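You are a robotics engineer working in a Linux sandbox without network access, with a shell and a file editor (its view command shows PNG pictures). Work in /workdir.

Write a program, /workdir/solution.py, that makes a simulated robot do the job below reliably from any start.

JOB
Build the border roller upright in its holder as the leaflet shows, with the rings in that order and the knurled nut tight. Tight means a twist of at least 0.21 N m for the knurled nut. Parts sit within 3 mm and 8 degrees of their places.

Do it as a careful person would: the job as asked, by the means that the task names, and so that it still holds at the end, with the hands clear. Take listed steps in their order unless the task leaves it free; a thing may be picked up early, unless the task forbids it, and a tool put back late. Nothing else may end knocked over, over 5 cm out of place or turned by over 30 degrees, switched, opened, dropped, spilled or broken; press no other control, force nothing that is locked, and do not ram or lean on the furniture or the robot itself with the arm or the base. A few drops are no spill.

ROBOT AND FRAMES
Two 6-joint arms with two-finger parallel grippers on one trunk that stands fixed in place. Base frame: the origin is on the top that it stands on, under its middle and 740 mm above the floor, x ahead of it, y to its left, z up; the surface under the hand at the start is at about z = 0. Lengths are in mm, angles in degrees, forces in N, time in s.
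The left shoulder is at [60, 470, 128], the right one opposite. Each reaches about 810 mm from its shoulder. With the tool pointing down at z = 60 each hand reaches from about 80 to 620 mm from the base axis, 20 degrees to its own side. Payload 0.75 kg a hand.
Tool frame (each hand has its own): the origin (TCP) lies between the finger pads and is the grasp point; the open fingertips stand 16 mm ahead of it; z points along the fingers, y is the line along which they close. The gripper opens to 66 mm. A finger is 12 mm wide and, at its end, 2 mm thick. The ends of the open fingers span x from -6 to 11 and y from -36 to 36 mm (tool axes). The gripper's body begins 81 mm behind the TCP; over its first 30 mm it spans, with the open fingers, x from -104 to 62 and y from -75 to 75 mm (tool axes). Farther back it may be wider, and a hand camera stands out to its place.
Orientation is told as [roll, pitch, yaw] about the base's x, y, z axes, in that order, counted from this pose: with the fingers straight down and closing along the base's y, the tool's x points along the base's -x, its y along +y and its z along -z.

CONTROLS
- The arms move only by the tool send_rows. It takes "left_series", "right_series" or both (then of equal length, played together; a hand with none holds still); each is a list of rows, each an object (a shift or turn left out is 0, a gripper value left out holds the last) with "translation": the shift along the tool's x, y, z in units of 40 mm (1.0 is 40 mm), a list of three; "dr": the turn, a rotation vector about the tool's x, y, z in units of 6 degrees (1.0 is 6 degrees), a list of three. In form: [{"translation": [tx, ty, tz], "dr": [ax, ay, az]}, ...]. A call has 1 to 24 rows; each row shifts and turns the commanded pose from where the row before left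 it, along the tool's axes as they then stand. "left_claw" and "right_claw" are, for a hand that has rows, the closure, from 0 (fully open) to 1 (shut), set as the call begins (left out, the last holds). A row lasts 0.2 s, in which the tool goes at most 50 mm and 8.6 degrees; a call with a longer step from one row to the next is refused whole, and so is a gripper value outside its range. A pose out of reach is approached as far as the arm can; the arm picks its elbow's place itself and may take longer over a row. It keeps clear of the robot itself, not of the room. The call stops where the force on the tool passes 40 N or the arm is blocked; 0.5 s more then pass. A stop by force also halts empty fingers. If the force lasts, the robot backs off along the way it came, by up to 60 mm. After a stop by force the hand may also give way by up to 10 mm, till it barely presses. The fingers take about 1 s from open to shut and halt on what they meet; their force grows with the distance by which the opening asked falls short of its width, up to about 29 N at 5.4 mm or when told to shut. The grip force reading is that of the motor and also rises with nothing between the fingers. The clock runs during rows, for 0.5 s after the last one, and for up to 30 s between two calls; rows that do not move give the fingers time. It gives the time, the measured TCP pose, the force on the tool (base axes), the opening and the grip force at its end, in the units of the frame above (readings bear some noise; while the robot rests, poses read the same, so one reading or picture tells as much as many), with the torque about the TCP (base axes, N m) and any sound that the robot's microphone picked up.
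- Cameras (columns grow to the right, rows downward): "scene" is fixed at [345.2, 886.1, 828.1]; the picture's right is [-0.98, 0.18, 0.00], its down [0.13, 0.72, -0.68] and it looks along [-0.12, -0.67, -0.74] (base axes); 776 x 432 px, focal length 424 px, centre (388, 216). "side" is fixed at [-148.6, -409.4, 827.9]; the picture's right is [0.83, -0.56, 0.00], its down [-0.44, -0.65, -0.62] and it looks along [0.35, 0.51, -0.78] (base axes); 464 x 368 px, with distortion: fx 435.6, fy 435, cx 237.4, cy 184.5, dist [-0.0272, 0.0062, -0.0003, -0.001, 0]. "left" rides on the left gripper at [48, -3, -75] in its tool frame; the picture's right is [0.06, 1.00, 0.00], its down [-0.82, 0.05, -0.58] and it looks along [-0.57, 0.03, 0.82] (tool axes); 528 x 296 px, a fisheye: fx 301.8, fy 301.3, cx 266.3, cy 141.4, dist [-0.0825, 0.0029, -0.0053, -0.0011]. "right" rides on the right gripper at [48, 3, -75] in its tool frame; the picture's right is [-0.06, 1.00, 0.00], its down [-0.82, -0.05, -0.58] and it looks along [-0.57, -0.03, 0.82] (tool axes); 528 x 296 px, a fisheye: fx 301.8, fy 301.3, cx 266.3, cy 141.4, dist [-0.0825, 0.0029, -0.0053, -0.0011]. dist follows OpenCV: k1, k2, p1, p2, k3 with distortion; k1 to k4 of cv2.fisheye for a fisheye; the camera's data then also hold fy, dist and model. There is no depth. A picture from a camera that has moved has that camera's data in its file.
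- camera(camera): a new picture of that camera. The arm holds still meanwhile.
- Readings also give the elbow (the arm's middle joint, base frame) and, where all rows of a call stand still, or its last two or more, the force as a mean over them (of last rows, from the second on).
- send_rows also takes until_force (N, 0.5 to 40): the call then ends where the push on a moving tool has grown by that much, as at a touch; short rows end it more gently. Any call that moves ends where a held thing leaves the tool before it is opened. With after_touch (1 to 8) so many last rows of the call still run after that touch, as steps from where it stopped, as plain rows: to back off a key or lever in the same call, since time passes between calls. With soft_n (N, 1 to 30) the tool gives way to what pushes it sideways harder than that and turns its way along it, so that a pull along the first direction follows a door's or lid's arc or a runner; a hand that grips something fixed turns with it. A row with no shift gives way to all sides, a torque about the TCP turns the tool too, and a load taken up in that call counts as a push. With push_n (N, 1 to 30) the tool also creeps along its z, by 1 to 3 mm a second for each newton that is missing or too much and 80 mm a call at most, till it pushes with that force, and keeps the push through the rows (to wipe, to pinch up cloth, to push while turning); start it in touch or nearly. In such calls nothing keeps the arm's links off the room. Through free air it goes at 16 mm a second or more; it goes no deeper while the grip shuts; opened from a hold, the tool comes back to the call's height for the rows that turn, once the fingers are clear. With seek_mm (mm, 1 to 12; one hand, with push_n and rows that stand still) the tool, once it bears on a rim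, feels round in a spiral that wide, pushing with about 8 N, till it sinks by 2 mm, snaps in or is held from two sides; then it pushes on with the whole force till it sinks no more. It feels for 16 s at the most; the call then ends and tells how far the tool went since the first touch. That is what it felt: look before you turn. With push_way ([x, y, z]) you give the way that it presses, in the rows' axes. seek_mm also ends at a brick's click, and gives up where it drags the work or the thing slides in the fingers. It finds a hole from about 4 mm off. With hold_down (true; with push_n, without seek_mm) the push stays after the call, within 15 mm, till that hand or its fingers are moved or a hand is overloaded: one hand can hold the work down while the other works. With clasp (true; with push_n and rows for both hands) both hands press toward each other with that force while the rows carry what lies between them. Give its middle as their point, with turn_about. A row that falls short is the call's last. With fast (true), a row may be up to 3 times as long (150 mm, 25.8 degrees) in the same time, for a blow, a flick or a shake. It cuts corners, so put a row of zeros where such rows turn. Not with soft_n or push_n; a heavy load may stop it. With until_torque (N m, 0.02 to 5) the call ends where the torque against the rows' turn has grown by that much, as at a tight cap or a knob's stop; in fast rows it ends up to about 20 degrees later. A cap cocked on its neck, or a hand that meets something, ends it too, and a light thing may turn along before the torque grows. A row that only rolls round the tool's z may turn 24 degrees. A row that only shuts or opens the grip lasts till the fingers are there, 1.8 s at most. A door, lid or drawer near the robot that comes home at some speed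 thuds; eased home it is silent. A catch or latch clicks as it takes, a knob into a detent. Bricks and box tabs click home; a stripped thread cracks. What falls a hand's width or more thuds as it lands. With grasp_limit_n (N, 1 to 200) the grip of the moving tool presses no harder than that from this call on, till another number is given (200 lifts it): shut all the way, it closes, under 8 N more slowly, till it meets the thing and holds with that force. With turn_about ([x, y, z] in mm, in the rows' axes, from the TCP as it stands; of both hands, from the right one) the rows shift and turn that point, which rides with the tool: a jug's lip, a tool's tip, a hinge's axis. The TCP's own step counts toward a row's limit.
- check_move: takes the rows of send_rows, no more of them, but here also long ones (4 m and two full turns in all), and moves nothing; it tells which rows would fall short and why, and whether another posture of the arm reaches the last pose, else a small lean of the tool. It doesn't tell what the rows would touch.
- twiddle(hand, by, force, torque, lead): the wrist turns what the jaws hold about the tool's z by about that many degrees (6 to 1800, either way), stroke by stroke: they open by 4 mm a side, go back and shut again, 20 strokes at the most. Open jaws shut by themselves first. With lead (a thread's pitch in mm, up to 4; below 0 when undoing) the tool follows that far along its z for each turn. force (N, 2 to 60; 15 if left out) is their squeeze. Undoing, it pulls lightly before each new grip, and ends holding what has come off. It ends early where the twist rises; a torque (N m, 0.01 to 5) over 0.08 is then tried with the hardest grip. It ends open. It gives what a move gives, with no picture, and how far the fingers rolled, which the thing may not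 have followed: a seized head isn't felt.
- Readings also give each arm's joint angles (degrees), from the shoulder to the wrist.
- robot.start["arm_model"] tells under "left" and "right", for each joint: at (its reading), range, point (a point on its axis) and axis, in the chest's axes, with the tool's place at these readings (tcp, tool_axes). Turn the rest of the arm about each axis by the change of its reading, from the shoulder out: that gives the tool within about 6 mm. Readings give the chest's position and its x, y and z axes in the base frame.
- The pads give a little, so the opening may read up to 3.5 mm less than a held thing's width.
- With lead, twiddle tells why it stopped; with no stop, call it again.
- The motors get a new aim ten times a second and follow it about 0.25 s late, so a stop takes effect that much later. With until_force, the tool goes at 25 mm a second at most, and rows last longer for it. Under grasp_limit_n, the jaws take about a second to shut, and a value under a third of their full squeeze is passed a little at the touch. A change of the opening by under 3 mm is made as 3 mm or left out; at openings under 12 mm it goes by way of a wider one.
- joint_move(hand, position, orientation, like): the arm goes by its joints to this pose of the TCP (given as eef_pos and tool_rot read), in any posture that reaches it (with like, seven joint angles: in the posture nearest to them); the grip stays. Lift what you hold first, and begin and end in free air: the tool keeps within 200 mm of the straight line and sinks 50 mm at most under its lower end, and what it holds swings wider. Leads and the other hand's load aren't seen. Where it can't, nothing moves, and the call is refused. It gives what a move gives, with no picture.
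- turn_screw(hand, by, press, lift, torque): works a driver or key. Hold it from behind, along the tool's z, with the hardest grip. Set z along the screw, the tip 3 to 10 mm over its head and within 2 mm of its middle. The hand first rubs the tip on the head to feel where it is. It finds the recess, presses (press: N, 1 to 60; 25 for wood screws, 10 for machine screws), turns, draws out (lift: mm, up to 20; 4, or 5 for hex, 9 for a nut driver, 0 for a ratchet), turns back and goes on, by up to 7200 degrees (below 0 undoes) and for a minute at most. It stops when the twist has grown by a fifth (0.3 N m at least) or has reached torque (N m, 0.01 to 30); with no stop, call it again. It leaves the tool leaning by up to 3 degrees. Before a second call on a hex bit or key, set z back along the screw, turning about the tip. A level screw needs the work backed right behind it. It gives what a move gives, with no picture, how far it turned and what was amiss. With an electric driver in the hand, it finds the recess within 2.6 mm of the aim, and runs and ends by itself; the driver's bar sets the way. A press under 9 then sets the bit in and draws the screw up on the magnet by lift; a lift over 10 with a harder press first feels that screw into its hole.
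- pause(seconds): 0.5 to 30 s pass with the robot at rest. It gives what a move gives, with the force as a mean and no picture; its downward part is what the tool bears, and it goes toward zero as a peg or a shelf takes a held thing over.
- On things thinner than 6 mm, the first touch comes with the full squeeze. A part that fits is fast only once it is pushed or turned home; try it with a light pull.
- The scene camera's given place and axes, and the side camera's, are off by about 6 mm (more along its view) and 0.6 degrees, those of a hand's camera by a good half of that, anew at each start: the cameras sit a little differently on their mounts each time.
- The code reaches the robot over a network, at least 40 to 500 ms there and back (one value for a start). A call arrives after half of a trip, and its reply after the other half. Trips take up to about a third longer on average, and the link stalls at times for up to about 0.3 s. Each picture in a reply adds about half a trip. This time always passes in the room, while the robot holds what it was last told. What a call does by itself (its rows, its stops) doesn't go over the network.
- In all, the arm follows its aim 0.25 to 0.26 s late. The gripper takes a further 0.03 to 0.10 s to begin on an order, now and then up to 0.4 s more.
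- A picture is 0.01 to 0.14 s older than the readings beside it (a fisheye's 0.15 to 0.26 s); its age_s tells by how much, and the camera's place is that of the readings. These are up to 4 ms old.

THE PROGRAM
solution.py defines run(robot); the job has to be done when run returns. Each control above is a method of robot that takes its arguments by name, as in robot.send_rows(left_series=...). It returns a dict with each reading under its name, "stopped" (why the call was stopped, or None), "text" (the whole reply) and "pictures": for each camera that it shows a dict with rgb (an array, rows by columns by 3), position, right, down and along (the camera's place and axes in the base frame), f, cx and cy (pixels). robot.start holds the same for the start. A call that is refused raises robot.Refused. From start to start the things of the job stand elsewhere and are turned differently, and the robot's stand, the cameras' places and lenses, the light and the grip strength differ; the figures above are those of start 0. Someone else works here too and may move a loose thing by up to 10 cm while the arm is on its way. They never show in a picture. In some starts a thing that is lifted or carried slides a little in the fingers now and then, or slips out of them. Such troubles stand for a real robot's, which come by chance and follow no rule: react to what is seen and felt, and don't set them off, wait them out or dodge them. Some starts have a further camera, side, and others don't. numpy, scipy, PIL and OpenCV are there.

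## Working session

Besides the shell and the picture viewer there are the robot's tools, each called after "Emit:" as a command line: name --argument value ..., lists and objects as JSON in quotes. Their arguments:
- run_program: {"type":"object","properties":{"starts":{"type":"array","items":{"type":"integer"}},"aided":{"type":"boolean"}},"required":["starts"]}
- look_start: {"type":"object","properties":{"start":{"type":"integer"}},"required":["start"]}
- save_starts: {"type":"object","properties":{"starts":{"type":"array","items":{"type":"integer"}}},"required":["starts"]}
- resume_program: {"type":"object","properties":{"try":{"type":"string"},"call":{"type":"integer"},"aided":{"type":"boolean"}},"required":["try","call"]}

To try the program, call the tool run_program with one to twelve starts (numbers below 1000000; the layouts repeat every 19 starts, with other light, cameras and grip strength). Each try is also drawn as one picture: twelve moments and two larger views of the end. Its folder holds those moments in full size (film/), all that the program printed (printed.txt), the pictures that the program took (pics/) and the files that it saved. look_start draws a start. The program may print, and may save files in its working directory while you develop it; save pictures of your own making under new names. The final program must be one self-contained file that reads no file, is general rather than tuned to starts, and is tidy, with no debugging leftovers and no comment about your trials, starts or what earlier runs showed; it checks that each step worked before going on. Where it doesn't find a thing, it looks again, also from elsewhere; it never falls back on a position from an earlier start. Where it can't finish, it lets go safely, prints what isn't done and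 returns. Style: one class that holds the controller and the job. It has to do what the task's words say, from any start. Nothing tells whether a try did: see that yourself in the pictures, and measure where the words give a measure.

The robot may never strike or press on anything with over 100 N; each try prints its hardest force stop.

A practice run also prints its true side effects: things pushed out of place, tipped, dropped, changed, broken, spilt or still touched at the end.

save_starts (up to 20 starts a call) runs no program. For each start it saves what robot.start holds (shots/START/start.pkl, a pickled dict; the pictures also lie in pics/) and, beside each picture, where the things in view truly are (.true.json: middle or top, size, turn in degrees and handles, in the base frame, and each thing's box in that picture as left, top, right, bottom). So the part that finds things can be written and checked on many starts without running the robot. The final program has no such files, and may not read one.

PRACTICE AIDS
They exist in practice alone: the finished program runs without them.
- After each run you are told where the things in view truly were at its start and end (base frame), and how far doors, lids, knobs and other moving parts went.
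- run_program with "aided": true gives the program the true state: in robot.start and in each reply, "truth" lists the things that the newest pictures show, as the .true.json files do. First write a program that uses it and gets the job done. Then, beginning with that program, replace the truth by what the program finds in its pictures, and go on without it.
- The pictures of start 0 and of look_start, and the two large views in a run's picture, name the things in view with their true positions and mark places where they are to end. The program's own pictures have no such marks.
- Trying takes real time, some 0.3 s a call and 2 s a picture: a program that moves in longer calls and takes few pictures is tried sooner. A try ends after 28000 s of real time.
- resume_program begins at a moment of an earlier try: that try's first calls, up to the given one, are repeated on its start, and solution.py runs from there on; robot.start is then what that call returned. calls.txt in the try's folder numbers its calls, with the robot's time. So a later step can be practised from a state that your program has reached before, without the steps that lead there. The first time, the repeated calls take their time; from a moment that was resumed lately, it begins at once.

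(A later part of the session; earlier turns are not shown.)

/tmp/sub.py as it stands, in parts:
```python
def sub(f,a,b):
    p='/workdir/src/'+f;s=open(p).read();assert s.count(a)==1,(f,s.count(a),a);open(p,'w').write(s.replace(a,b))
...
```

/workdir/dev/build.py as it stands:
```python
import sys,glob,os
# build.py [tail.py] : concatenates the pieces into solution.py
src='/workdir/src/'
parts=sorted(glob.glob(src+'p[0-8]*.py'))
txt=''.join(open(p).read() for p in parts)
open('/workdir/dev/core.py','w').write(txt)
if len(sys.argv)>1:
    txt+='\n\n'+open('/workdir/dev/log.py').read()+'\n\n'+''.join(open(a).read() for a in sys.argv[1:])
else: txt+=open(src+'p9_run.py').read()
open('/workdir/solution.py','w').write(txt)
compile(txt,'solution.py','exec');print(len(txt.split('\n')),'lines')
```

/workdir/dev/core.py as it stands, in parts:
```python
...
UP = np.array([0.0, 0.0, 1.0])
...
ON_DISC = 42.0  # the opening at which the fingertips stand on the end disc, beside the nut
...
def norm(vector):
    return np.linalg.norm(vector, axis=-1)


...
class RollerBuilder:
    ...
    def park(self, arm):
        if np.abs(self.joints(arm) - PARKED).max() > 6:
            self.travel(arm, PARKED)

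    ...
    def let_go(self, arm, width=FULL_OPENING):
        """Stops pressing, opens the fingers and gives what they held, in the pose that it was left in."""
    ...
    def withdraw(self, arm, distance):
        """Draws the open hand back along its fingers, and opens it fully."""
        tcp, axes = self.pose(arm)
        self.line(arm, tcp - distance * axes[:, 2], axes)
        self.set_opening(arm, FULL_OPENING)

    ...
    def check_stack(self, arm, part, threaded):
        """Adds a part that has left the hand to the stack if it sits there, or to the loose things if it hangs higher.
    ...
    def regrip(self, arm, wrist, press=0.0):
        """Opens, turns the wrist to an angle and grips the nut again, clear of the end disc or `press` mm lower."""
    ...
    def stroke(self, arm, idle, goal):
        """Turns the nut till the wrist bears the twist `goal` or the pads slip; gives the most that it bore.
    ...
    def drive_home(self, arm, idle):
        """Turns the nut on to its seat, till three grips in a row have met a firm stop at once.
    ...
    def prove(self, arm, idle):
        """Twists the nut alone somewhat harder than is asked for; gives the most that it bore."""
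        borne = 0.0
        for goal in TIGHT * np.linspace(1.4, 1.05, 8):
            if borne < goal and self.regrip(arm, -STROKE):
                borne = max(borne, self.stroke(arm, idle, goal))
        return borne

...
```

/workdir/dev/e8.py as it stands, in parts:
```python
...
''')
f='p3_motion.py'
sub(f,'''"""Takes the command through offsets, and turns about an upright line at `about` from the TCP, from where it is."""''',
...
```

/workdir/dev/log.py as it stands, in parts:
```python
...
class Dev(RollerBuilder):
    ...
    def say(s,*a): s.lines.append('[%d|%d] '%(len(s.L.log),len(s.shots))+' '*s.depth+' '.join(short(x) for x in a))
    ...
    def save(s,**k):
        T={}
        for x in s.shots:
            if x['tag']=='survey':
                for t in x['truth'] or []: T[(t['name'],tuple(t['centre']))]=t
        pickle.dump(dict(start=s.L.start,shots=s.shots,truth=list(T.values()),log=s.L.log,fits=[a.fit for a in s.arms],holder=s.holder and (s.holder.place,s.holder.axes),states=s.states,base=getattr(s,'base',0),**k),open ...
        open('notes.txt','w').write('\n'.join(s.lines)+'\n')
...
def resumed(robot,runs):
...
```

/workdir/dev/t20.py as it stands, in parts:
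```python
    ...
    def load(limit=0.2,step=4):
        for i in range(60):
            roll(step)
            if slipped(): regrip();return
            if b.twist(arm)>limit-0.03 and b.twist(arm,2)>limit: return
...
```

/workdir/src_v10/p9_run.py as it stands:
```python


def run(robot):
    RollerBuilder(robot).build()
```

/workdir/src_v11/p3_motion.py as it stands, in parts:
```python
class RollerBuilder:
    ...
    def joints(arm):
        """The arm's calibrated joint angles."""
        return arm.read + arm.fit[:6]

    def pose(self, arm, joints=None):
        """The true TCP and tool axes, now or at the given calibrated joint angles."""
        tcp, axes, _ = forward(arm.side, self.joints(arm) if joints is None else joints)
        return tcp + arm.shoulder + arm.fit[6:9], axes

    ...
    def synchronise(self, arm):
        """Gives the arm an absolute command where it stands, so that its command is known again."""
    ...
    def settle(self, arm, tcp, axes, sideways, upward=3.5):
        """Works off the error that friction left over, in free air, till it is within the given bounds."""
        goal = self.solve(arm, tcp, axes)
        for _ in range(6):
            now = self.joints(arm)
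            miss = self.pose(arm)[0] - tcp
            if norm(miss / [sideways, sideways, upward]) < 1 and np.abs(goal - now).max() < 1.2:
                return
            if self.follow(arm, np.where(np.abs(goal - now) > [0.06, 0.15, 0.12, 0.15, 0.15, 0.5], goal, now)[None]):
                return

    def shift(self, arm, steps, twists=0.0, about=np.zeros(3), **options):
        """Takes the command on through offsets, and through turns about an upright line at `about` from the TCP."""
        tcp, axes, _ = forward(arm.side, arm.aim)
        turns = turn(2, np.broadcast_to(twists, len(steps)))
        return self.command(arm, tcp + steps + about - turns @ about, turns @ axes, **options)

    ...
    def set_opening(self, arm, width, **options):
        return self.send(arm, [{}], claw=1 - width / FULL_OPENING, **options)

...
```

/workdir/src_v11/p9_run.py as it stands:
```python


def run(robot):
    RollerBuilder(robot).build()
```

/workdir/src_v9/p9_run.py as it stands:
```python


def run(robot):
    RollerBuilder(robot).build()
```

```bash
cd /workdir/dev; python3 build.py t21.py >/dev/null; cat > q1.py <<'E'
import pickle,numpy as np
np.set_printoptions(precision=2,suppress=True,linewidth=200)
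D=pickle.load(open('/workdir/runs/048_start63/data.pkl','rb'))
for i in list(range(640,706)):
    n,k,o=D['log'][i]
    rows=k.get('right_series') or []
    t=np.sum([r.get('translation',[0,0,0]) for r in rows],0)*40 if rows else None
    d=np.sum([r.get('dr',[0,0,0]) for r in rows],0)*6 if rows else None
    print(i+1,n,len(rows),t,d,k.get('right_claw'),o.get('stopped'),np.array(o.get('right_eef_pos',0)),np.array(o.get('right_joint angles',0)),np.array(o.get('right_ft_force',0)), 'OOR' if 'reach' in o['text'] else '')
E
python3 q1.py
```

```text
641 send_rows 2 [0 0 0] [0 0 0] None None [328.1  -1.4 174.9] [59.8 40.6  0.  38.3  1.1 99.7  4. ] [ -5.8 -11.1  -0.1] 
642 send_rows 1 [0 0 0] [0 0 0] 0.0 None [328.   -1.9 178.5] [ 59.8  40.5   0.   37.8   1.1 100.1   3.8] [ -8.8 -12.8  -5.2] 
643 send_rows 8 [0 0 0] [   0.      0.   -160.47] None None [328.5  -0.1 173.6] [  59.8   40.9    0.    38.     1.2   99.5 -154.3] [-0.4 -1.1  1.2] 
644 send_rows 1 [ -1.84   4.11 -13.27] [0.38 0.77 1.  ] None None [328.5  -0.8 173.1] [  59.8   40.9    0.    38.1    1.1   99.6 -154.4] [10.1 15.9  2.3] 
645 send_rows 1 [ 2.22  0.12 -3.01] [0.27 0.89 0.08] None None [329.2  -0.6 177. ] [  59.8   40.5    0.    38.1    1.1   99.4 -154.1] [12.6 20.6  5.5] 
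646 send_rows 1 [0 0 0] [0 0 0] 0.36363636363636365 None [329.5  -0.5 177.3] [  59.7   40.1    0.    38.8    1.1   98.8 -154.1] [13.4 22.8  6.2] 
647 send_rows 1 [-0.94  0.69 14.36] [0. 0. 0.] None None [329.3  -1.3 172.4] [  59.7   38.1    0.    43.4    1.1   95.1 -154.2] [ 9.2 17.8  9.7] 
648 send_rows 1 [0 0 0] [0 0 0] 1.0 None [331.4  -2.7 172.7] [  59.5   38.     0.    43.5    1.    95.  -154.4] [10.4 16.9  8.1] 
649 send_rows 2 [0 0 0] [0. 0. 5.] None None [331.   -2.6 172.6] [  59.6   38.     0.    43.5    0.9   95.  -150.2] [ 9.5 16.   8.7] 
650 send_rows 2 [0 0 0] [0. 0. 5.] None None [330.9  -2.8 172.6] [  59.6   37.7    0.    44.     0.9   94.7 -145.3] [11.1 18.3  8.7] 
651 send_rows 2 [0 0 0] [0. 0. 5.] None None [330.   -3.3 172.7] [  59.6   38.     0.    43.6    1.    95.3 -140.3] [-5.8 -8.3 -0.3] 
652 send_rows 2 [0 0 0] [0. 0. 5.] None None [330.   -3.3 172.7] [  59.6   38.     0.    43.5    1.    95.4 -135.3] [-1.4 -2.4 -0.6] 
653 send_rows 2 [0 0 0] [0. 0. 5.] None None [330.3  -3.1 172.7] [  59.6   38.     0.    43.5    1.    95.3 -130.5] [ 8.3 14.9  7.1] 
654 send_rows 2 [0 0 0] [0. 0. 5.] None None [330.4  -3.1 172.7] [  59.6   38.     0.    43.5    1.    95.3 -125.3] [ 7.2 12.4  7.6] 
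655 send_rows 2 [0 0 0] [0. 0. 5.] None None [330.4  -3.1 172.8] [  59.6   38.     0.    43.5    1.    95.3 -120.2] [4.6 8.5 5.2] 
656 send_rows 2 [0 0 0] [0. 0. 5.] None None [330.3  -3.2 172.8] [  59.6   38.     0.    43.5    1.    95.3 -115.3] [-2.7 -4.5  0.6] 
657 send_rows 2 [0 0 0] [0. 0. 5.] None None [330.2  -3.1 172.8] [  59.6   38.     0.    43.5    1.    95.3 -110.3] [ 7.6 14.1  7.8] 
658 send_rows 2 [0 0 0] [0. 0. 5.] None None [330.1  -3.1 172.9] [  59.6   38.     0.    43.5    1.    95.3 -105.3] [ 8.  14.   8.2] 
659 send_rows 2 [0 0 0] [0. 0. 5.] None None [330.1  -3.1 172.9] [  59.6   37.9    0.    43.6    1.    95.3 -100.3] [-0.9 -0.8  0.2] 
660 send_rows 2 [0 0 0] [0. 0. 5.] None None [330.2  -3.3 172.9] [ 59.6  37.9   0.   43.6   1.   95.3 -95.1] [-5.  -9.7 -0.4] 
661 send_rows 2 [0 0 0] [0. 0. 5.] None None [330.1  -3.5 172.9] [ 59.6  38.    0.   43.4   1.   95.5 -90.4] [-4.  -8.1 -0.4] 
662 send_rows 2 [0 0 0] [0. 0. 5.] None None [330.1  -3.6 172.9] [ 59.5  38.    0.   43.4   1.   95.6 -85.3] [-4.1 -8.5 -1. ] 
663 send_rows 2 [0 0 0] [0. 0. 5.] None None [330.2  -3.6 172.8] [ 59.5  38.1   0.   43.4   1.   95.6 -80.6] [-4.9 -8.6  0.2] 
664 send_rows 2 [0 0 0] [0. 0. 5.] None None [330.2  -3.7 172.8] [ 59.5  38.1   0.   43.4   1.   95.6 -75.7] [-5.2 -8.  -0.1] 
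665 send_rows 2 [0 0 0] [0. 0. 5.] None None [330.3  -3.6 172.8] [ 59.5  38.    0.   43.5   1.   95.4 -70.6] [ -6.5 -10.1  -0.8] 
666 send_rows 2 [0 0 0] [0. 0. 5.] None None [330.2  -3.7 172.7] [ 59.5  38.    0.   43.6   1.   95.4 -65.2] [6.2 9.9 7.5] 
667 send_rows 2 [0 0 0] [0. 0. 5.] None None [329.9  -4.  172.6] [ 59.5  38.    0.   43.6   1.   95.5 -61. ] [-4.7 -9.4 -0.3] 
668 send_rows 2 [0 0 0] [0. 0. 5.] None None [330.5  -4.9 172.7] [ 59.4  38.    0.   43.6   1.   95.7 -56.4] [-3.3 -7.6  0.1] 
669 send_rows 2 [0 0 0] [0. 0. 5.] None None [331.1  -5.2 173. ] [ 59.4  38.    0.   43.5   1.   95.7 -50.9] [1.  0.5 4.4] 
670 send_rows 1 [0 0 0] [0 0 0] 0.36363636363636365 None [333.9  -5.9 172.7] [ 59.1  37.9   0.   43.6   0.9  95.4 -51. ] [-0.4 -2.  -0.4] 
671 send_rows 1 [ -0.89  -0.71 -13.95] [0. 0. 0.] None None [330.8  -4.3 188.5] [ 59.4  38.3   0.   39.9   1.   98.3 -49.4] [ -8.6 -16.4  -6.7] 
672 send_rows 1 [0 0 0] [0 0 0] 0.0 None [330.9  -4.2 186.4] [ 59.4  38.3   0.   40.3   1.1  98.  -49.4] [2.1 2.5 0.8] 
673 send_rows 4 [0 0 0] [  0.     0.   -50.66] None None [331.1  -3.5 189.3] [ 59.4  38.7   0.   39.2   1.1  98.6 -99.4] [4.3 8.1 4.6] 
674 send_rows 1 [-3.07 -1.12 13.48] [-1.66 -0.36  0.26] None None [329.7  -2.1 178. ] [ 59.6  40.1   0.   38.7   1.1  99.1 -99.3] [ -9.5 -16.1  -5. ] 
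675 send_rows 1 [0 0 0] [0 0 0] 0.36363636363636365 None [329.4  -1.6 176.7] [ 59.7  40.5   0.   38.1   1.1  99.6 -99.3] [ -8.6 -15.1  -5.2] 
676 send_rows 1 [ 0.08  0.56 10.8 ] [0. 0. 0.] None None [329.3  -1.3 171.8] [ 59.7  39.6   0.   40.8   1.1  97.4 -99.3] [ 7.7 12.6 15.2] 
677 send_rows 1 [0 0 0] [0 0 0] 1.0 None [329.4  -1.5 172.3] [ 59.7  39.4   0.   41.1   1.   97.2 -99.4] [2.2 0.6 8.3] 
678 send_rows 2 [0 0 0] [0. 0. 5.] None None [330.   -1.8 172.4] [ 59.7  39.3   0.   41.3   1.   97.  -96.5] [-2.9 -6.1  6. ] 
679 send_rows 2 [0 0 0] [0. 0. 5.] None None [331.4  -3.1 172.4] [ 59.5  39.3   0.   41.3   1.   97.1 -90.2] [-0.2 -4.3  8.6] 
680 send_rows 2 [0 0 0] [0. 0. 5.] None None [331.9  -4.  172.5] [ 59.4  39.1   0.   41.6   0.9  96.9 -85.7] [-4.8 -9.5  4.3] 
681 send_rows 1 [0 0 0] [0 0 0] 0.36363636363636365 None [332.1  -4.3 172.8] [ 59.3  38.9   0.   41.8   0.9  96.8 -85.8] [ -6.6 -10.8  -4.7] 
682 send_rows 1 [ -0.23  -0.53 -10.98] [0. 0. 0.] None None [328.8  -2.4 176.9] [ 59.7  39.6   0.   39.8   1.   98.5 -84.4] [-10.  -17.9  -7.2] 
683 send_rows 1 [0 0 0] [0 0 0] 0.0 None [328.7  -2.3 173.8] [ 59.7  39.6   0.   40.3   1.   98.1 -84.4] [ 1.3  2.6 -0.2] 
684 send_rows 2 [0 0 0] [ 0.   0.  39.4] None None [328.7  -1.7 177. ] [ 59.7  40.3   0.   38.4   1.1  99.5 -45.3] [ -5.2 -11.1  -2.8] 
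685 send_rows 1 [0 0 0] [0 0 0] 0.36363636363636365 None [328.7  -1.6 176.9] [ 59.8  40.4   0.   38.4   1.1  99.6 -45.2] [ -9.9 -17.5  -7.2] 
686 send_rows 1 [ 0.8   0.41 16.99] [0. 0. 0.] None None [328.9  -1.  171.6] [ 59.8  38.7   0.   42.4   1.1  96.  -45.2] [ 4.5  8.9 18.1] 
687 send_rows 1 [0 0 0] [0 0 0] 1.0 None [326.2   0.2 171.9] [ 60.1  38.3   0.   43.1   1.2  95.4 -45. ] [ 6.   8.6 18.9] 
688 send_rows 2 [0 0 0] [0. 0. 5.] None None [327.3  -1.1 171.9] [ 59.9  38.3   0.   43.1   1.2  95.6 -41.4] [ -6.7 -14.8   5.2] 
689 send_rows 2 [0 0 0] [0. 0. 5.] None None [328.6  -1.6 171.8] [ 59.8  38.5   0.   42.7   1.1  96.  -36.8] [ 0.5  1.2 15. ] 
690 send_rows 2 [0 0 0] [0. 0. 5.] None None [328.8  -2.2 172.1] [ 59.8  38.3   0.   43.    1.   95.8 -32.7] [ 4.7  5.8 17.7] 
691 send_rows 2 [0 0 0] [0 0 0] None None [328.8  -2.1 172.1] [ 59.8  38.3   0.   43.    1.   95.7 -32.6] [ 4.4  5.  17.5] 
692 send_rows 2 [0 0 0] [0 0 0] None None [328.8  -2.1 172.1] [ 59.8  38.3   0.   43.1   1.   95.7 -32.6] [ 3.2  4.5 18.5] 
693 send_rows 2 [0 0 0] [0 0 0] None None [328.8  -2.1 172.1] [ 59.8  38.3   0.   43.1   1.   95.7 -32.5] [ 3.6  3.8 17.1] 
694 send_rows 2 [0 0 0] [0 0 0] None None [328.8  -2.1 172.1] [ 59.7  38.3   0.   43.1   1.   95.7 -32.5] [ 3.1  3.7 16.9] 
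695 send_rows 1 [0 0 0] [0 0 0] 0.36363636363636365 None [331.2  -4.  172.9] [ 59.5  38.2   0.   43.1   0.9  95.8 -32.5] [ -6.5 -12.5  -5. ] OOR
696 send_rows 1 [ -0.88  -0.19 -16.98] [0. 0. 0.] None None [328.6  -2.7 175.1] [ 59.8  38.2   0.   42.7   0.9  96.1 -32.5] [ -9.2 -15.7  -7.1] 
697 send_rows 1 [0 0 0] [0 0 0] 0.0 None [328.6  -2.9 175.8] [ 59.8  38.2   0.   42.5   0.9  96.4 -32.5] [1.6 3.1 1.5] 
698 send_rows 6 [0 0 0] [   0.    0. -125.] None None [328.9  -0.6 176.9] [  59.8   38.3    0.    42.1    1.1   96.  -156.9] [-3.5 -5.3 -0.9] 
699 send_rows 1 [-0.25 -1.2   0.93] [-0.05 -0.14 -2.1 ] None None [327.2  -0.1 176.8] [  60.    38.3    0.    42.1    0.9   96.1 -158.7] [ -7.1 -11.9  -3.1] 
700 send_rows 1 [1.52 4.1  2.18] [-0.23 -0.46  0.68] None None [327.2  -0.6 173.4] [  60.    38.8    0.    41.9    0.9   96.5 -158.9] [-11.  -18.1  -6.5] 
701 send_rows 1 [0.36 1.33 2.22] [-0.08 -0.53  0.69] None None [330.   -2.4 170.7] [  59.6   39.3    0.    41.6    1.    96.9 -158.5] [-10.6 -16.5  -6.8] 
702 send_rows 1 [-2.12 -4.23  2.34] [-0.22 -0.48  0.01] None None [329.1  -1.8 168.9] [  59.7   39.7    0.    41.2    1.1   97.3 -158.4] [ -8.3 -15.6  -5.2] 
703 send_rows 1 [ 0.02 -0.05  3.24] [-0.12 -0.39  0.52] None None [327.2  -1.4 166.2] [  59.9   40.1    0.    40.9    1.    97.7 -157.6] [ -9.2 -15.4  -5.8] 
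704 send_rows 1 [ 1.81  3.92 -0.08] [-0.1   0.06  0.74] None None [328.8  -2.  166. ] [  59.8   40.1    0.    40.9    1.    97.7 -157.1] [ -7.1 -10.   -1.8] 
705 send_rows 1 [0 0 0] [0 0 0] 0.36363636363636365 None [328.9  -1.7 165.9] [  59.7   40.1    0.    40.9    1.1   97.6 -157.1] [-0.4 -0.6  3.1] 
706 send_rows 1 [-0.01  0.06  3.  ] [0. 0. 0.] None None [329.5  -1.4 166. ] [  59.7   40.1    0.    40.9    1.1   97.4 -157.1] [ 4.8 10.1  9.8] 
```

```bash
cd /workdir/dev; cat > q2.py <<'E'
import pickle,numpy as np,glob
D=pickle.load(open('/workdir/runs/048_start63/data.pkl','rb'))
for i in (693,694,695):
    print(i+1,D['log'][i][1]);print(D['log'][i][2]['text'][:1500]);print({k:v for k,v in D['log'][i][2].items() if k not in('text','truth')});print()
E
python3 q2.py; grep -h '!!' ../runs/0[2-4]*/notes.txt | sed 's/^\[[0-9|]*\] *//' | cut -c1-170 | sed 's/[0-9][0-9.]*/N/g' | sort | uniq -c | sort -rn | head -20; grep -l 'out of reach' ../runs/*/notes.txt
```

```text
694 {'right_series': [{}, {}]}
clock: 1108.7
left_eef_pos: [238.4, 465.0, 319.5]
left_tool_rot: [-2.7, -5.7, -1.3]
left_ft_force: [0.8, 0.5, 0.0]
left_mean force: [0.33, 0.1, 0.1]
left_torque: [-0.01, 0.02, 0.02]
left_opening: 65.5
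left_gripper_force: 0.0
left_joint angles: [-1.7, -34.4, 0.0, 103.1, 3.1, 105.8, -2.2]
left_elbow: [-60.1, 465.9, 408.9]
right_eef_pos: [328.8, -2.1, 172.1]
right_tool_rot: [-0.7, -3.0, 92.4]
right_ft_force: [3.1, 3.7, 16.9]
right_mean force: [3.15, 3.5, 17.14]
right_torque: [-0.47, 0.31, 0.42]
right_opening: 30.8
right_gripper_force: 20.6
right_joint angles: [59.7, 38.3, 0.0, 43.1, 1.0, 95.7, -32.5]
right_elbow: [177.0, -269.0, 327.0]
right joints allow a turn about the tool's z of: [200.0, -140.0]
chest position: [-0.0, 0.0, 128.0]
chest axes: [[1.0, 0.0, 0.0001], [0.0, 1.0, 0.0], [-0.0001, 0.0, 1.0]]
{'stopped': None, 'clock': 1108.7, 'left_eef_pos': [238.4, 465.0, 319.5], 'left_tool_rot': [-2.7, -5.7, -1.3], 'left_ft_force': [0.8, 0.5, 0.0], 'left_mean force': [0.33, 0.1, 0.1], 'left_torque': [-0.01, 0.02, 0.02], 'left_opening': 65.5, 'left_gripper_force': 0.0, 'left_joint angles': [-1.7, -34.4, 0.0, 103.1, 3.1, 105.8, -2.2], 'left_elbow': [-60.1, 465.9, 408.9], 'right_eef_pos': [328.8, -2.1, 172.1], 'right_tool_rot': [-0.7, -3.0, 92.4], 'right_ft_force': [3.1, 3.7, 16.9], 'right_mean force': [3.15, 3.5, 17.14], 'right_torque': [-0.47, 0.31, 0.42], 'right_opening': 30.8, 'right_gripper_force': 20.6, 'right_joint angles': [59.7, 38.3, 0.0, 43.1, 1.0, 95.7, -32.5], 'right_elbow': [177.0, -269.0, 327.0], "right joints allow a turn about the tool's z of": [200.0, -140.0], 'chest position': [-0.0, 0.0, 128.0], 'chest axes': [[1.0, 0.0, 0.0001], [0.0, 1.0, 0.0], [-0.0001, 0.0, 1.0]]}

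695 {'right_series': [{}], 'right_claw': 0.36363636363636365}
clock: 1110.2
left_eef_pos: [238.4, 465.0, 319.5]
left_tool_rot: [-2.7, -5.7, -1.3]
left_ft_force: [0.5, 0.1, -0.6]
left_mean force: [0.1, -0.2, -0.05]
left_torque: [-0.02, -0.01, -0.01]
left_opening: 65.5
left_gripper_force: 0.1
left_joint angles: [-1.7, -34.4, 0.0, 103.1, 3.1, 105.8, -2.2]
left_elbow: [-60.1, 465.9, 408.9]
right_eef_pos: [331.2, -4.0, 172.9]
right_tool_rot: [-0.9, -3.0, 92.0]
right_ft_force: [-6.5, -12.5, -5.0]
right_mean force: [2.11, 1.8, 3.0]
right_torque: [0.16, -0.16, 0.0]
right_opening: 41.8
right_gripper_force: 0.1
right_joint angles: [59.5, 38.2, 0.0, 43.1, 0.9, 95.8, -32.5]
right_elbow: [178.1, -269.8, 327.0]
right hand out of reach, approached as far as the arm can: row 1 (row 1: the arm is stretched; short by 0.0 mm and 3.0 degrees)
right joints allow a turn about the tool's z of: [200.0, -140.0]
chest position: [-0.0, 0.0, 128.0]
chest axes: [[1.0, 0.0, 0.0], [0.0, 1.0, 0.0], [0.0, 0.0, 1.0]]
{'stopped': None, 'clock': 1110.2, 'left_eef_pos': [238.4, 465.0, 319.5], 'left_tool_rot': [-2.7, -5.7, -1.3], 'left_ft_force': [0.5, 0.1, -0.6], 'left_mean force': [0.1, -0.2, -0.05], 'left_torque': [-0.02, -0.01, -0.01], 'left_opening': 65.5, 'left_gripper_force': 0.1, 'left_joint angles': [-1.7, -34.4, 0.0, 103.1, 3.1, 105.8, -2.2], 'left_elbow': [-60.1, 465.9, 408.9], 'right_eef_pos': [331.2, -4.0, 172.9], 'right_tool_rot': [-0.9, -3.0, 92.0], 'right_ft_force': [-6.5, -12.5, -5.0], 'right_mean force': [2.11, 1.8, 3.0], 'right_torque': [0.16, -0.16, 0.0], 'right_opening': 41.8, 'right_gripper_force': 0.1, 'right_joint angles': [59.5, 38.2, 0.0, 43.1, 0.9, 95.8, -32.5], 'right_elbow': [178.1, -269.8, 327.0], 'right hand out of reach, approached as far as the arm can': 'row 1 (row 1: the arm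 is stretched; short by 0.0 mm and 3.0 degrees)', "right joints allow a turn about the tool's z of": [200.0, -140.0], 'chest position': [-0.0, 0.0, 128.0], 'chest axes': [[1.0, 0.0, 0.0], [0.0, 1.0, 0.0], [0.0, 0.0, 1.0]]}

696 {'right_series': [{'translation': [-0.021885887564116774, -0.004770923427985954, -0.42440929091523805], 'dr': [0.0, 0.0, 0.0]}]}
clock: 1111.0
left_eef_pos: [238.4, 465.0, 319.5]
left_tool_rot: [-2.7, -5.7, -1.3]
left_ft_force: [0.5, 0.6, 1.0]
left_torque: [-0.01, 0.01, 0.01]
left_opening: 65.5
left_gripper_force: 0.0
left_joint angles: [-1.7, -34.4, 0.0, 103.1, 3.1, 105.8, -2.2]
left_elbow: [-60.1, 465.9, 408.9]
right_eef_pos: [328.6, -2.7, 175.1]
right_tool_rot: [-0.9, -3.0, 92.3]
right_ft_force: [-9.2, -15.7, -7.1]
right_torque: [0.18, -0.2, -0.04]
right_opening: 41.8
right_gripper_force: 0.0
right_joint angles: [59.8, 38.2, 0.0, 42.7, 0.9, 96.1, -32.5]
right_elbow: [176.8, -269.2, 326.9]
right joints allow a turn about the tool's z of: [200.0, -140.0]
chest position: [-0.0, 0.0, 128.0]
chest axes: [[1.0, 0.0, 0.0], [0.0, 1.0, 0.0], [0.0, 0.0, 1.0]]
{'stopped': None, 'clock': 1111.0, 'left_eef_pos': [238.4, 465.0, 319.5], 'left_tool_rot': [-2.7, -5.7, -1.3], 'left_ft_force': [0.5, 0.6, 1.0], 'left_torque': [-0.01, 0.01, 0.01], 'left_opening': 65.5, 'left_gripper_force': 0.0, 'left_joint angles': [-1.7, -34.4, 0.0, 103.1, 3.1, 105.8, -2.2], 'left_elbow': [-60.1, 465.9, 408.9], 'right_eef_pos': [328.6, -2.7, 175.1], 'right_tool_rot': [-0.9, -3.0, 92.3], 'right_ft_force': [-9.2, -15.7, -7.1], 'right_torque': [0.18, -0.2, -0.04], 'right_opening': 41.8, 'right_gripper_force': 0.0, 'right_joint angles': [59.8, 38.2, 0.0, 42.7, 0.9, 96.1, -32.5], 'right_elbow': [176.8, -269.2, 326.9], "right joints allow a turn about the tool's z of": [200.0, -140.0],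 'chest position': [-0.0, 0.0, 128.0], 'chest axes': [[1.0, 0.0, 0.0], [0.0, 1.0, 0.0], [0.0, 0.0, 1.0]]}

     23 !! send_rows None heard: thud
     21 !! send_rows stopped in row N (right hand): the held thing left the tool; the commanded pose is now the measured one stopped in row N (right hand): the held thing left th
     13 !! send_rows stopped in row N (left hand): the held thing left the tool; the commanded pose is now the measured one stopped in row N (left hand): the held thing left the 
      6 !! send_rows None left hand out of reach, approached as far as the arm can: row N (row N: the arm would meet the robot's body; short by N mm and N degrees)
      2 !! send_rows None right hand out of reach, approached as far as the arm can: row N (row N: the arm is stretched; short by N mm and N degrees)
      2 !! send_rows None right hand out of reach, approached as far as the arm can: row N (row N: joint N at its end (N is at the shoulder); short by N mm and N degrees)
      2 !! send_rows None left hand out of reach, approached as far as the arm can: row N (row N: joint N at its end (N is at the shoulder); short by N mm and N degrees)
      1 !! send_rows stopped in row N (right hand): the force on the tool passed its limit at N N (the readings are from after the stop); the commanded pose is now the measured 
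      1 !! send_rows stopped in row N (left hand): the held thing left the tool; the commanded pose is now the measured one heard: thud / stopped in row N (left hand): the held t
      1 !! send_rows stopped in row N (left hand): the held thing left the tool; the commanded pose is now the measured one heard: thud / stopped in row N (left hand): the held
      1 !! send_rows stopped in row N (left hand): the force on the tool passed its limit at N N (the readings are from after the stop); the commanded pose is now the measured o
../runs/013_start4/notes.txt
../runs/022_start28/notes.txt
../runs/024_start40/notes.txt
../runs/027_start57/notes.txt
../runs/047_start91/notes.txt
../runs/048_start63/notes.txt
```

```bash
cd /workdir/dev; grep -n -B3 -A6 'out of reach' ../runs/047_start91/notes.txt | cut -c1-220; grep -n -B2 -A3 'out of reach' ../runs/0{13_start4,22_start28,24_start40,27_start57}/notes.txt | cut -c1-240 | head -70; cat > q3.py <<'E'
import pickle,numpy as np,glob
np.set_printoptions(precision=1,suppress=True,linewidth=200)
# every opening from a pressed hold: how long it took, force before/after, and what the following rise did
for f in sorted(glob.glob('/workdir/runs/048*/data.pkl')):
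    L=pickle.load(open(f,'rb'))['log'];out=[]
    for i in range(1,len(L)-1):
        n,k,o=L[i]
        for h in('left','right'):
            if abs(k.get(h+'_claw',0)-(1-42/66))<1e-6 and L[i-1][2].get(h+'_opening',66)<35:
                p=L[i-1][2];q=L[i+1][2];t=np.sum([r.get('translation',[0,0,0]) for r in L[i+1][1].get(h+'_series',[{}])],0)*40
                out.append('%.1fs F%.0f>%.0f up%.0f:de%.1f%s'%(o['clock']-p['clock'],p[h+'_ft_force'][2],o[h+'_ft_force'][2],-t[2],q[h+'_joint angles'][5]-o[h+'_joint angles'][5],'!' if 'reach' in o['text'] else ''))
    print(f.split('/')[-2],' | '.join(out[:14]))
E
python3 q3.py
```

```text
31-[118|1] twist 2 0.20 j6 -108 z 174.6 30.70
32-[125|1]  settle 3 [ 0.3 -0.6  0.5]
33-[126|1] regrip True [ -1.5  -0.9 175.2] 30.70 24.40
34:[127|1] !! send_rows None right hand out of reach, approached as far as the arm can: row 2 (row 2: joint 6 at its end (1 is at the shoulder); short by 1.0 mm and 3.0 degrees)
35-[133|1] twist 2 0.15 j6 -156 z 176.1 30.70
36-[136|1] twist 2 0.18 j6 -148 z 176.2 30.70
37-[140|1] twist 2 0.18 j6 -136 z 176.3 30.70
38-[142|1] twist 2 0.24 j6 -132 z 176.4 30.70
39-[147|1] twist 2 0.18 j6 -144 z 176.6 30.70
40-[149|1] twist 2 0.23 j6 -141 z 176.5 30.70
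../runs/013_start4/notes.txt-41-[78|7] turned T 0.04 defl 225.17 grip 1.60
../runs/013_start4/notes.txt-42-[80|8]     tcp [  7.   -4.7 179.6] j6 -74 lean 0.8 open 20.50 F [5.7 9.  4.9] T [-18.   5.  -4.] spi [327.0, 2.0, 89.0] yaw -90.0 tilt 3 | knu [324.0, 5.0, 160.0] yaw 52.0 tilt 3
../runs/013_start4/notes.txt:43:[82|8] !! send_rows None right hand out of reach, approached as far as the arm can: row 5 (row 5: joint 6 at its end (1 is at the shoulder); short by 1.0 mm and 15.0 degrees)
../runs/013_start4/notes.txt-44-[82|8] rewound T 0.07 defl 24.88
../runs/013_start4/notes.txt:45:[83|8]  !! send_rows None right hand out of reach, approached as far as the arm can: row 1 (row 1: joint 6 at its end (1 is at the shoulder); short by 5.0 mm and 6.0 degrees)
../runs/013_start4/notes.txt-46-[86|8] settle 4 [0.7 0.2 0.3]
../runs/013_start4/notes.txt-47-[88|8] gripped tcp [  0.6   0.2 169.9] j6 -175 lean 0.1 open 31.50 F [ 9.3 15.6  9.5] T [-19.  18.   3.] 
../runs/013_start4/notes.txt-48-[90|8] turned T -0.20 defl 0.91 grip 6.60
--
../runs/022_start28/notes.txt-52-[207|4]    stroke (0.43,False)
../runs/022_start28/notes.txt-53-[207|4]   tighten (7,0.43)
../runs/022_start28/notes.txt:54:[208|4]   !! send_rows None right hand out of reach, approached as far as the arm can: row 1 (row 1: the arm is stretched; short by 0.0 mm and 3.0 degrees)
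../runs/022_start28/notes.txt-55-[215|5]    height_over_stack 0.78 views 1 TRUE-EST [ 0.6  0.2 -1.8] dyaw -43 tilt 0/0.0
../runs/022_start28/notes.txt-56-[215|5]   check_stack True
../runs/022_start28/notes.txt-57-[215|5]  screw_on True
--
../runs/024_start40/notes.txt-144-[363|72]   confirm True 0.87 [-0.7  0.1  0. ] 
../runs/024_start40/notes.txt-145-[365|72]   settle 0 [ 1.3 -0.3 -0.2]
../runs/024_start40/notes.txt:146:[366|72]    !! send_rows None left hand out of reach, approached as far as the arm can: row 4 (row 4: the arm would meet the robot's body; short by 4.0 mm and 0.0 degrees)
../runs/024_start40/notes.txt:147:[367|72]    !! send_rows None left hand out of reach, approached as far as the arm can: row 1 (row 1: the arm would meet the robot's body; short by 5.0 mm and 0.0 degrees)
../runs/024_start40/notes.txt-148-[367|72]   lower 2 z 19.97 [ 3.  -2.6 15. ] F [ 2.  -0.2  4.5]
../runs/024_start40/notes.txt-149-[385|76]   search [142.  359.5   0. ] (end disc,nut,green ring)
../runs/024_start40/notes.txt-150-[385|76]  pick False
--
../runs/024_start40/notes.txt-152-[388|77]   confirm True 0.84 [-0.  0.  0.] 
../runs/024_start40/notes.txt-153-[391|77]   settle 1 [-1.3  0.2 -0.9]
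../runs/024_start40/notes.txt:154:[392|77]    !! send_rows None left hand out of reach, approached as far as the arm can: row 4 (row 4: the arm would meet the robot's body; short by 5.0 mm and 0.0 degrees)
../runs/024_start40/notes.txt:155:[393|77]    !! send_rows None left hand out of reach, approached as far as the arm can: row 1 (row 1: the arm would meet the robot's body; short by 5.0 mm and 0.0 degrees)
../runs/024_start40/notes.txt-156-[393|77]   lower 2 z 19.97 [ 1.4 -3.3 17. ] F [ 0.9 -0.6  2.7]
../runs/024_start40/notes.txt-157-[411|81]   search [141.2 359.7   0. ] (end disc,nut,green ring)
../runs/024_start40/notes.txt-158-[411|81]  pick False
--
../runs/024_start40/notes.txt-160-[414|82]   confirm True 0.90 [0.3 0.4 0. ] 
../runs/024_start40/notes.txt-161-[416|82]   settle 0 [-1.1  0.5 -1.4]
../runs/024_start40/notes.txt:162:[417|82]    !! send_rows None left hand out of reach, approached as far as the arm can: row 4 (row 4: the arm would meet the robot's body; short by 5.0 mm and 0.0 degrees)
../runs/024_start40/notes.txt:163:[418|82]    !! send_rows None left hand out of reach, approached as far as the arm can: row 1 (row 1: the arm would meet the robot's body; short by 5.0 mm and 0.0 degrees)
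../runs/024_start40/notes.txt-164-[418|82]   lower 2 z 19.97 [ 1.2 -1.6 18. ] F [-0.2  0.7  3.6]
../runs/024_start40/notes.txt-165-[436|86]   search [141.1 359.6   0. ] (end disc,nut,green ring)
../runs/024_start40/notes.txt-166-[436|86]  pick False
--
../runs/027_start57/notes.txt-91-[315|67]  plan [323.8 -40.9  25.5] 10.49 2.7s left lean 63.39 relay None
../runs/027_start57/notes.txt-92-[320|68]   confirm True 0.78 [ 0.4  0.2 -0.3] TRUE-EST [ 1.  -0.2 -0.1] dyaw -0 tilt 90/90.0
../runs/027_start57/notes.txt:93:[322|68]   !! send_rows None left hand out of reach, approached as far as the arm can: row 12 (row 12: joint 4 at its end (1 is at the shoulder); short by 4.0 mm and 3.0 degrees)
../runs/027_start57/notes.txt-94-[328|68]   settle 6 [11.7 10.5 -4.7]
../runs/027_start57/notes.txt-95-[329|68]   lower 1 z 32.88 [12.6 12.4 -4.2] F [-6.1  7.7  3.2]
../runs/027_start57/notes.txt-96-[352|72]   search [323.8 -40.9  25.5] (end disc,yellow ring,nut,green ring,spacer,spacer,red ring)
--
../runs/027_start57/notes.txt-99-[352|72]  plan [336.3 -52.6  25.3] 6.72 0.4s left lean 60.47 relay None
../runs/027_start57/notes.txt-100-[357|73]   confirm True 0.55 [ 0.6  0.7 -0.3] TRUE-EST [ 1.4 -0.8  0. ] dyaw 0 tilt 90/90.0
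../runs/027_start57/notes.txt:101:[359|73]   !! send_rows None left hand out of reach, approached as far as the arm can: row 8 (row 8: joint 6 at its end (1 is at the shoulder); short by 5.0 mm and 2.0 degrees)
../runs/027_start57/notes.txt-102-[365|73]   settle 6 [ 4.1 11.4  3.8]
../runs/027_start57/notes.txt-103-[367|73]   lower 2 z 31.60 [ 6.1 13.4  0.6] F [-3.7  8.5  4.1]
../runs/027_start57/notes.txt-104-[391|77]   search [336.3 -52.6  25.3] (end disc,yellow ring,nut,green ring,spacer,spacer,red ring)
--
../runs/027_start57/notes.txt-117-[440|87]   confirm True 0.60 [0.  0.1 0.8] TRUE-EST [ 2.2  0.8 -0.2] dyaw 0 tilt 90/90.0
../runs/027_start57/notes.txt-118-[448|87]   settle 6 [ -4.8 -24.3  -0.6]
../runs/027_start57/notes.txt:119:[449|87]    !! send_rows None right hand out of reach, approached as far as the arm can: row 6 (row 6: joint 2 at its end (1 is at the shoulder); short by 5.0 mm and 1.0 degrees)
../runs/027_start57/notes.txt-120-[451|87]   lower 3 z 31.58 [ -7.1 -13.5   3.2] F [ -3.8 -13.7   5.2]
../runs/027_start57/notes.txt-121-[473|91]   search [348.7 -29.7  24.4] (end disc,yellow ring,nut,green ring,spacer,spacer,red ring)
../runs/027_start57/notes.txt-122-[473|91]      truth ((diamond ring,[383. -31.  25.],90)) (([385.4 -43.4  25.2],90.00))
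048_start48 1.1s F16>6 up14:de3.2 | 1.1s F2>4 up11:de2.5 | 1.1s F12>7 up17:de3.7 | 1.1s F3>10 up14:de3.1 | 1.1s F1>1 up11:de2.1 | 1.1s F14>13 up17:de3.6 | 1.2s F-8>-2 up14:de3.7 | 1.2s F12>7 up11:de2.4 | 1.1s F13>12 up17:de3.1 | 1.1s F7>9 up14:de3.7 | 1.2s F-5>-6 up11:de2.6 | 1.1s F10>7 up17:de3.9 | 1.1s F14>4 up14:de3.5 | 1.1s F7>13 up18:de3.8
048_start63 1.5s F4>-0 up14:de2.9 | 1.4s F4>-5 up11:de1.7 | 1.5s F17>-5 up17:de0.3! | 1.5s F3>5 up11:de2.5
048_start76 1.5s F4>7 up14:de2.1 | 1.4s F9>5 up11:de1.7 | 1.4s F11>10 up17:de2.8 | 1.3s F1>-0 up14:de2.4 | 1.4s F10>10 up11:de1.7 | 1.3s F7>8 up14:de2.6 | 1.7s F18>16 up18:de2.5 | 1.3s F10>8 up16:de2.5 | 1.4s F8>10 up12:de1.8
048_start81 1.3s F5>-1 up14:de2.3 | 1.3s F10>4 up11:de1.8 | 1.2s F8>5 up17:de2.6 | 1.7s F10>-3 up14:de2.4 | 1.2s F9>4 up11:de1.7 | 1.2s F4>4 up17:de2.8 | 1.6s F9>-2 up14:de2.4 | 1.3s F-1>2 up11:de1.8 | 1.2s F3>5 up17:de3.0 | 1.3s F-1>4 up14:de2.5 | 1.3s F12>10 up11:de1.7 | 1.2s F10>12 up17:de2.7 | 2.1s F14>2 up14:de2.1 | 1.3s F18>13 up18:de2.7
048_start87 1.8s F20>4 up14:de2.1 | 0.9s F9>10 up11:de1.4 | 0.9s F13>12 up17:de2.8 | 1.8s F11>1 up14:de2.5 | 1.7s F12>2 up11:de1.4 | 0.9s F11>15 up17:de2.5 | 1.8s F12>2 up14:de2.4 | 0.9s F11>13 up11:de1.6 | 1.8s F14>2 up14:de2.5 | 0.9s F19>18 up18:de2.4 | 0.9s F12>13 up16:de2.7 | 0.9s F13>10 up12:de1.7
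048_start88 1.1s F1>-2 up14:de2.7 | 1.1s F10>12 up11:de1.4 | 1.2s F12>10 up17:de2.8 | 1.1s F4>6 up14:de2.4 | 1.1s F5>6 up11:de1.5 | 1.1s F-0>0 up17:de3.1 | 1.1s F15>9 up14:de2.9 | 1.3s F7>6 up11:de1.3 | 1.1s F13>13 up17:de2.6 | 1.1s F14>11 up14:de2.4 | 1.1s F13>4 up18:de3.2 | 1.2s F13>11 up16:de2.9 | 1.1s F14>9 up12:de1.9
048_start89 1.1s F9>9 up14:de2.3 | 1.0s F-0>-3 up11:de1.8 | 1.1s F14>15 up17:de2.6 | 1.1s F4>-3 up14:de2.5 | 1.1s F7>6 up11:de1.4 | 1.1s F7>7 up17:de2.5 | 1.0s F15>9 up14:de2.7 | 1.0s F9>8 up18:de2.8 | 1.0s F14>12 up16:de2.7 | 1.1s F8>4 up12:de1.7
048_start90 1.1s F2>2 up14:de2.1 | 1.1s F11>8 up11:de1.7 | 1.1s F11>13 up17:de3.0 | 1.1s F6>1 up14:de2.7 | 1.1s F14>3 up11:de1.8 | 1.1s F12>6 up17:de2.8 | 1.1s F9>6 up14:de2.4 | 1.1s F2>2 up11:de1.9 | 1.2s F9>5 up17:de2.7 | 1.1s F13>13 up14:de2.6 | 1.2s F4>3 up11:de1.8 | 1.5s F14>17 up17:de2.9 | 2.0s F7>-0 up14:de2.2 | 1.2s F16>9 up18:de3.3
```

```bash
cd /workdir/dev; cp -r ../src ../src_v12; cat > e.py <<'E'
from sub import *
sub('p3_motion.py','''        for _ in range(6):
            now = self.joints(arm)
            miss = self.pose(arm)[0] - tcp
            if norm(miss / [sideways, sideways, upward]) < 1 and np.abs(goal - now).max() < 1.2:
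                return
''','''        for count in range(8):
            now = self.joints(arm)
            miss = self.pose(arm)[0] - tcp
            if norm(miss / [sideways, sideways, upward]) < 1 and np.abs(goal - now).max() < 1.2:
                return
            if count % 3 == 2 and np.abs(goal - now)[2:5].max() > 1.2:  # more than friction: the command has strayed
                self.synchronise(arm)
''')
E
python3 e.py; cat > t22.py <<'E'
def run(robot):
    b=resumed(robot,[('048_start63',682)]);arm=b.arms[1];idle=[0.04]*3
    sync=b.synchronise
    def s2(arm):
        p=b.pose(arm)[0];t=b.now['clock'];sync(arm);b.say('SYNC moved',b.pose(arm)[0]-p,b.now['clock']-t,b.now['text'][-300:].replace('\n','/'))
    b.synchronise=s2
    try:
        b.regrip(arm,-45,17);b.stroke(arm,idle,0.36);b.set_opening(arm,ON_DISC);b.shift(arm,17*UP[None])
        b.drive_home(arm,idle);b.say('borne',b.prove(arm,idle));b.say([t for t in b.L.truth if 'nut' in t['name']])
    except Exception: b.say(traceback.format_exc());print('CRASH')
    b.save()
E
python3 build.py t22.py; python3 - <<'E'
import pickle
D=pickle.load(open('/workdir/runs/048_start63/data.pkl','rb'));print([k for k in D['states'] if 600<k<760])
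E
```

```text
1895 lines
[611, 624, 641, 671, 682, 696, 741]
```

Emit:
resume_program --try "048_start63" --call 682 --aided true

```text
start 63: the program ran to its end; ended at 1357 s after 227 calls; force stops 0; side effects: wk roller nut is still touched; picture: runs/049_start63/film.png
truly, at the start (base frame, mm): spindle middle [305.0, -158.0, 17.0], turned -90.0 degrees; end disc middle [124.0, 81.0, 5.0], turned 162.0 degrees; dot ring middle [263.0, 328.0, 8.0], turned -100.0 degrees; spacer middle [304.0, -162.0, 5.0], turned 92.0 degrees; diamond ring middle [259.0, -230.0, 8.0], turned -119.0 degrees; spacer middle [424.0, -94.0, 5.0], turned 3.0 degrees; bar ring middle [396.0, -165.0, 8.0], turned -7.0 degrees; spacer middle [267.0, 184.0, 5.0], turned 27.0 degrees; cross ring middle [444.0, 13.0, 8.0], turned 54.0 degrees; end disc middle [393.0, -249.0, 5.0], turned -91.0 degrees; knurled nut middle [471.0, -314.0, 6.0], turned 82.0 degrees; spindle block middle [410.0, 150.0, 16.0], turned -90.0 degrees; leaflet middle [631.0, 32.0, 133.0], turned -101.0 degrees; sealed dye bottle middle [700.0, -400.0, 55.0], turned -93.0 degrees; sealed dye bottle middle [688.0, -465.0, 55.0], turned -92.0 degrees
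truly, at the end (base frame, mm): spindle middle [330.0, 0.0, 89.0], turned 86.0 degrees; end disc middle [330.0, 0.0, 44.0], turned 86.0 degrees; dot ring middle [330.0, 0.0, 57.0], turned 176.0 degrees; spacer middle [330.0, 0.0, 122.0], turned 176.0 degrees; diamond ring middle [330.0, 0.0, 83.0], turned 176.0 degrees; spacer middle [330.0, 0.0, 70.0], turned 86.0 degrees; bar ring middle [330.0, 0.0, 109.0], turned 87.0 degrees; spacer middle [330.0, 0.0, 96.0], turned -4.0 degrees; cross ring middle [330.0, 0.0, 135.0], turned 85.0 degrees; end disc middle [330.0, 0.0, 148.0], turned -4.0 degrees; knurled nut middle [330.0, 0.0, 159.0], turned 16.0 degrees; spindle block middle [410.0, 150.0, 16.0], turned -90.0 degrees; leaflet middle [631.0, 32.0, 133.0], turned -101.0 degrees
```

```bash
cd /workdir; cut -c1-330 runs/049_start63/notes.txt | head -90
```

```text
[2|0]  settle 0 [-0.2 -0.7  0.2]
[5|0] regrip True [ -1.3   1.1 169.7] 31.10 21.50
[11|0]  twist 5 0.28 j6 -36 z 169.4 30.80
[16|0]  twist 5 0.41 j6 -33 z 169.6 30.80
[16|0] stroke 0.37
[20|0]   settle 0 [-0.2  0.5 -0.7]
[23|0]  regrip True [  2.5  -0.3 169.5] 30.80 20.90
[27|0]  stroke 0.29
[31|0]   settle 0 [-0.9 -0.6  0.4]
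[34|0]  regrip True [  1.4   0.1 170.1] 31.10 20.90
[37|0]  stroke 0.29
[41|0]   settle 0 [ 0.1 -0.6 -0.2]
[44|0]  regrip True [ -0.6   1.  169.8] 31.10 20.90
[51|0]   twist 5 0.37 j6 -32 z 169.7 30.80
[51|0]  stroke 0.33
[55|0]   settle 0 [-1.1  0.3  0.1]
[58|0]  regrip True [  3.    0.1 169.2] 30.80 20.40
[63|0]  stroke 0.29
[67|0]   settle 0 [ 0.5  0.3 -1.7]
[70|0]  regrip True [  1.6  -0.4 169.9] 31.10 21.10
[73|0]  stroke 0.25
[77|0]   settle 0 [-0.1  0.2  1.4]
[80|0]  regrip True [ -0.8   1.3 169.8] 31.10 21.00
[87|0]   twist 5 0.38 j6 -32 z 169.7 30.80
[87|0]  stroke 0.34
[91|0]   settle 0 [-0.2 -0.1  1.7]
[94|0]  regrip True [  2.4  -0.1 169.5] 30.60 20.60
[99|0]  stroke 0.27
[103|0]   settle 0 [-0.3  0.4  1.7]
[106|0]  regrip True [  1.1  -0.6 170.1] 31.10 20.90
[109|0]  stroke 0.29
[113|0]   settle 0 [-0.4 -0.6 -0.5]
[116|0]  regrip True [ -1.3   1.4 169.6] 31.10 20.70
[118|0]  stroke 0.26
[122|0]   settle 0 [-0.7  0.2  0.6]
[125|0]  regrip True [  3.5   0.1 169.4] 30.80 20.60
[130|0]  stroke 0.27
[134|0]   settle 0 [ 0.9 -0.2 -0.8]
[137|0]  regrip True [  1.5  -0.4 169.8] 31.10 21.40
[141|0]  stroke 0.30
[145|0]   settle 0 [-0.8  0.2  0.9]
[148|0]  regrip True [ -1.2   1.5 169.3] 31.10 20.80
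[150|0]  stroke 0.26
[152|0] drive_home None
[154|0]   settle 0 [-0.8  0.1  0.7]
[155|0]  regrip True [  1.   -0.1 175.2] 30.60 21.00
[161|0]   twist 5 0.25 j6 -146 z 175.0 30.80
[166|0]   twist 5 0.29 j6 -142 z 175.0 31.00
[168|0]  stroke 0.25
[170|0]   settle 0 [-0.   0.6  0.1]
[171|0]  regrip True [  1.9   0.6 174.4] 30.60 20.90
[177|0]   twist 5 0.28 j6 -146 z 174.3 30.80
[182|0]   twist 5 0.26 j6 -141 z 173.9 31.00
[188|0]   twist 5 0.22 j6 -131 z 173.8 30.40
[193|0]   twist 5 0.13 j6 -125 z 174.0 25.70
[193|0]  stroke 0.24
[195|0]   settle 0 [-0.  -0.5 -0.4]
[196|0]  regrip True [  1.6  -0.3 174.2] 30.80 21.00
[202|0]   twist 5 0.29 j6 -146 z 174.1 30.80
[207|0]   twist 5 0.24 j6 -142 z 173.9 31.00
[209|0]  stroke 0.25
[211|0]   settle 0 [ 0.5  0.7 -1.4]
[212|0]  regrip True [  1.6  -0.1 173.2] 30.80 20.90
[217|0]   twist 5 0.20 j6 -151 z 173.2 30.80
[222|0]   twist 5 0.29 j6 -146 z 173.2 30.80
[227|0]   twist 5 0.32 j6 -141 z 173.1 31.00
[227|0]  stroke 0.28
[227|0] prove 0.28
[227|0] borne 0.28
[227|0] ({'name': 'knurled nut', 'centre': [330.0, 0.0, 159.0], 'size': [32.0, 32.0, 12.0], 'yaw': 16.0, 'tilt': 0, 'foot_top_z': [153.0, 166.0]})
```

```bash
cd /workdir/dev; cat > t22.py <<'E'
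def run(robot):
    b=resumed(robot,[('048_start63',696)]);arm=b.arms[1];idle=[0.04]*3
    sync=b.synchronise
    def s2(arm):
        p=b.pose(arm)[0];t=b.now['clock'];sync(arm);b.say('SYNC moved',b.pose(arm)[0]-p,b.now['clock']-t,b.now['text'][-300:].replace('\n','/'))
    b.synchronise=s2
    try:
        b.drive_home(arm,idle);b.say('borne',b.prove(arm,idle));nut=b.let_go(arm);b.withdraw(arm,12);b.say(b.check_stack(arm,nut,True));b.park(arm)
    except Exception: b.say(traceback.format_exc());print('CRASH')
    b.save()
E
python3 build.py t22.py
```

```text
1894 lines
```

Emit:
resume_program --try "048_start63" --call 696 --aided true

```text
start 63: the program ran to its end; ended at 1375 s after 233 calls; force stops 0; side effects: none; picture: runs/050_start63/film.png
truly, at the start (base frame, mm): spindle middle [305.0, -158.0, 17.0], turned -90.0 degrees; end disc middle [124.0, 81.0, 5.0], turned 162.0 degrees; dot ring middle [263.0, 328.0, 8.0], turned -100.0 degrees; spacer middle [304.0, -162.0, 5.0], turned 92.0 degrees; diamond ring middle [259.0, -230.0, 8.0], turned -119.0 degrees; spacer middle [424.0, -94.0, 5.0], turned 3.0 degrees; bar ring middle [396.0, -165.0, 8.0], turned -7.0 degrees; spacer middle [267.0, 184.0, 5.0], turned 27.0 degrees; cross ring middle [444.0, 13.0, 8.0], turned 54.0 degrees; end disc middle [393.0, -249.0, 5.0], turned -91.0 degrees; knurled nut middle [471.0, -314.0, 6.0], turned 82.0 degrees; spindle block middle [410.0, 150.0, 16.0], turned -90.0 degrees; leaflet middle [631.0, 32.0, 133.0], turned -101.0 degrees; sealed dye bottle middle [700.0, -400.0, 55.0], turned -93.0 degrees; sealed dye bottle middle [688.0, -465.0, 55.0], turned -92.0 degrees
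truly, at the end (base frame, mm): spindle middle [330.0, 0.0, 89.0], turned 87.0 degrees; end disc middle [330.0, 0.0, 44.0], turned 87.0 degrees; dot ring middle [330.0, 0.0, 57.0], turned 177.0 degrees; spacer middle [330.0, 0.0, 122.0], turned 177.0 degrees; diamond ring middle [330.0, 0.0, 83.0], turned 177.0 degrees; spacer middle [330.0, 0.0, 70.0], turned 87.0 degrees; bar ring middle [330.0, 0.0, 109.0], turned 88.0 degrees; spacer middle [330.0, 0.0, 96.0], turned -3.0 degrees; cross ring middle [330.0, 0.0, 135.0], turned 86.0 degrees; end disc middle [330.0, 0.0, 148.0], turned -4.0 degrees; knurled nut middle [330.0, 0.0, 159.0], turned 17.0 degrees
```

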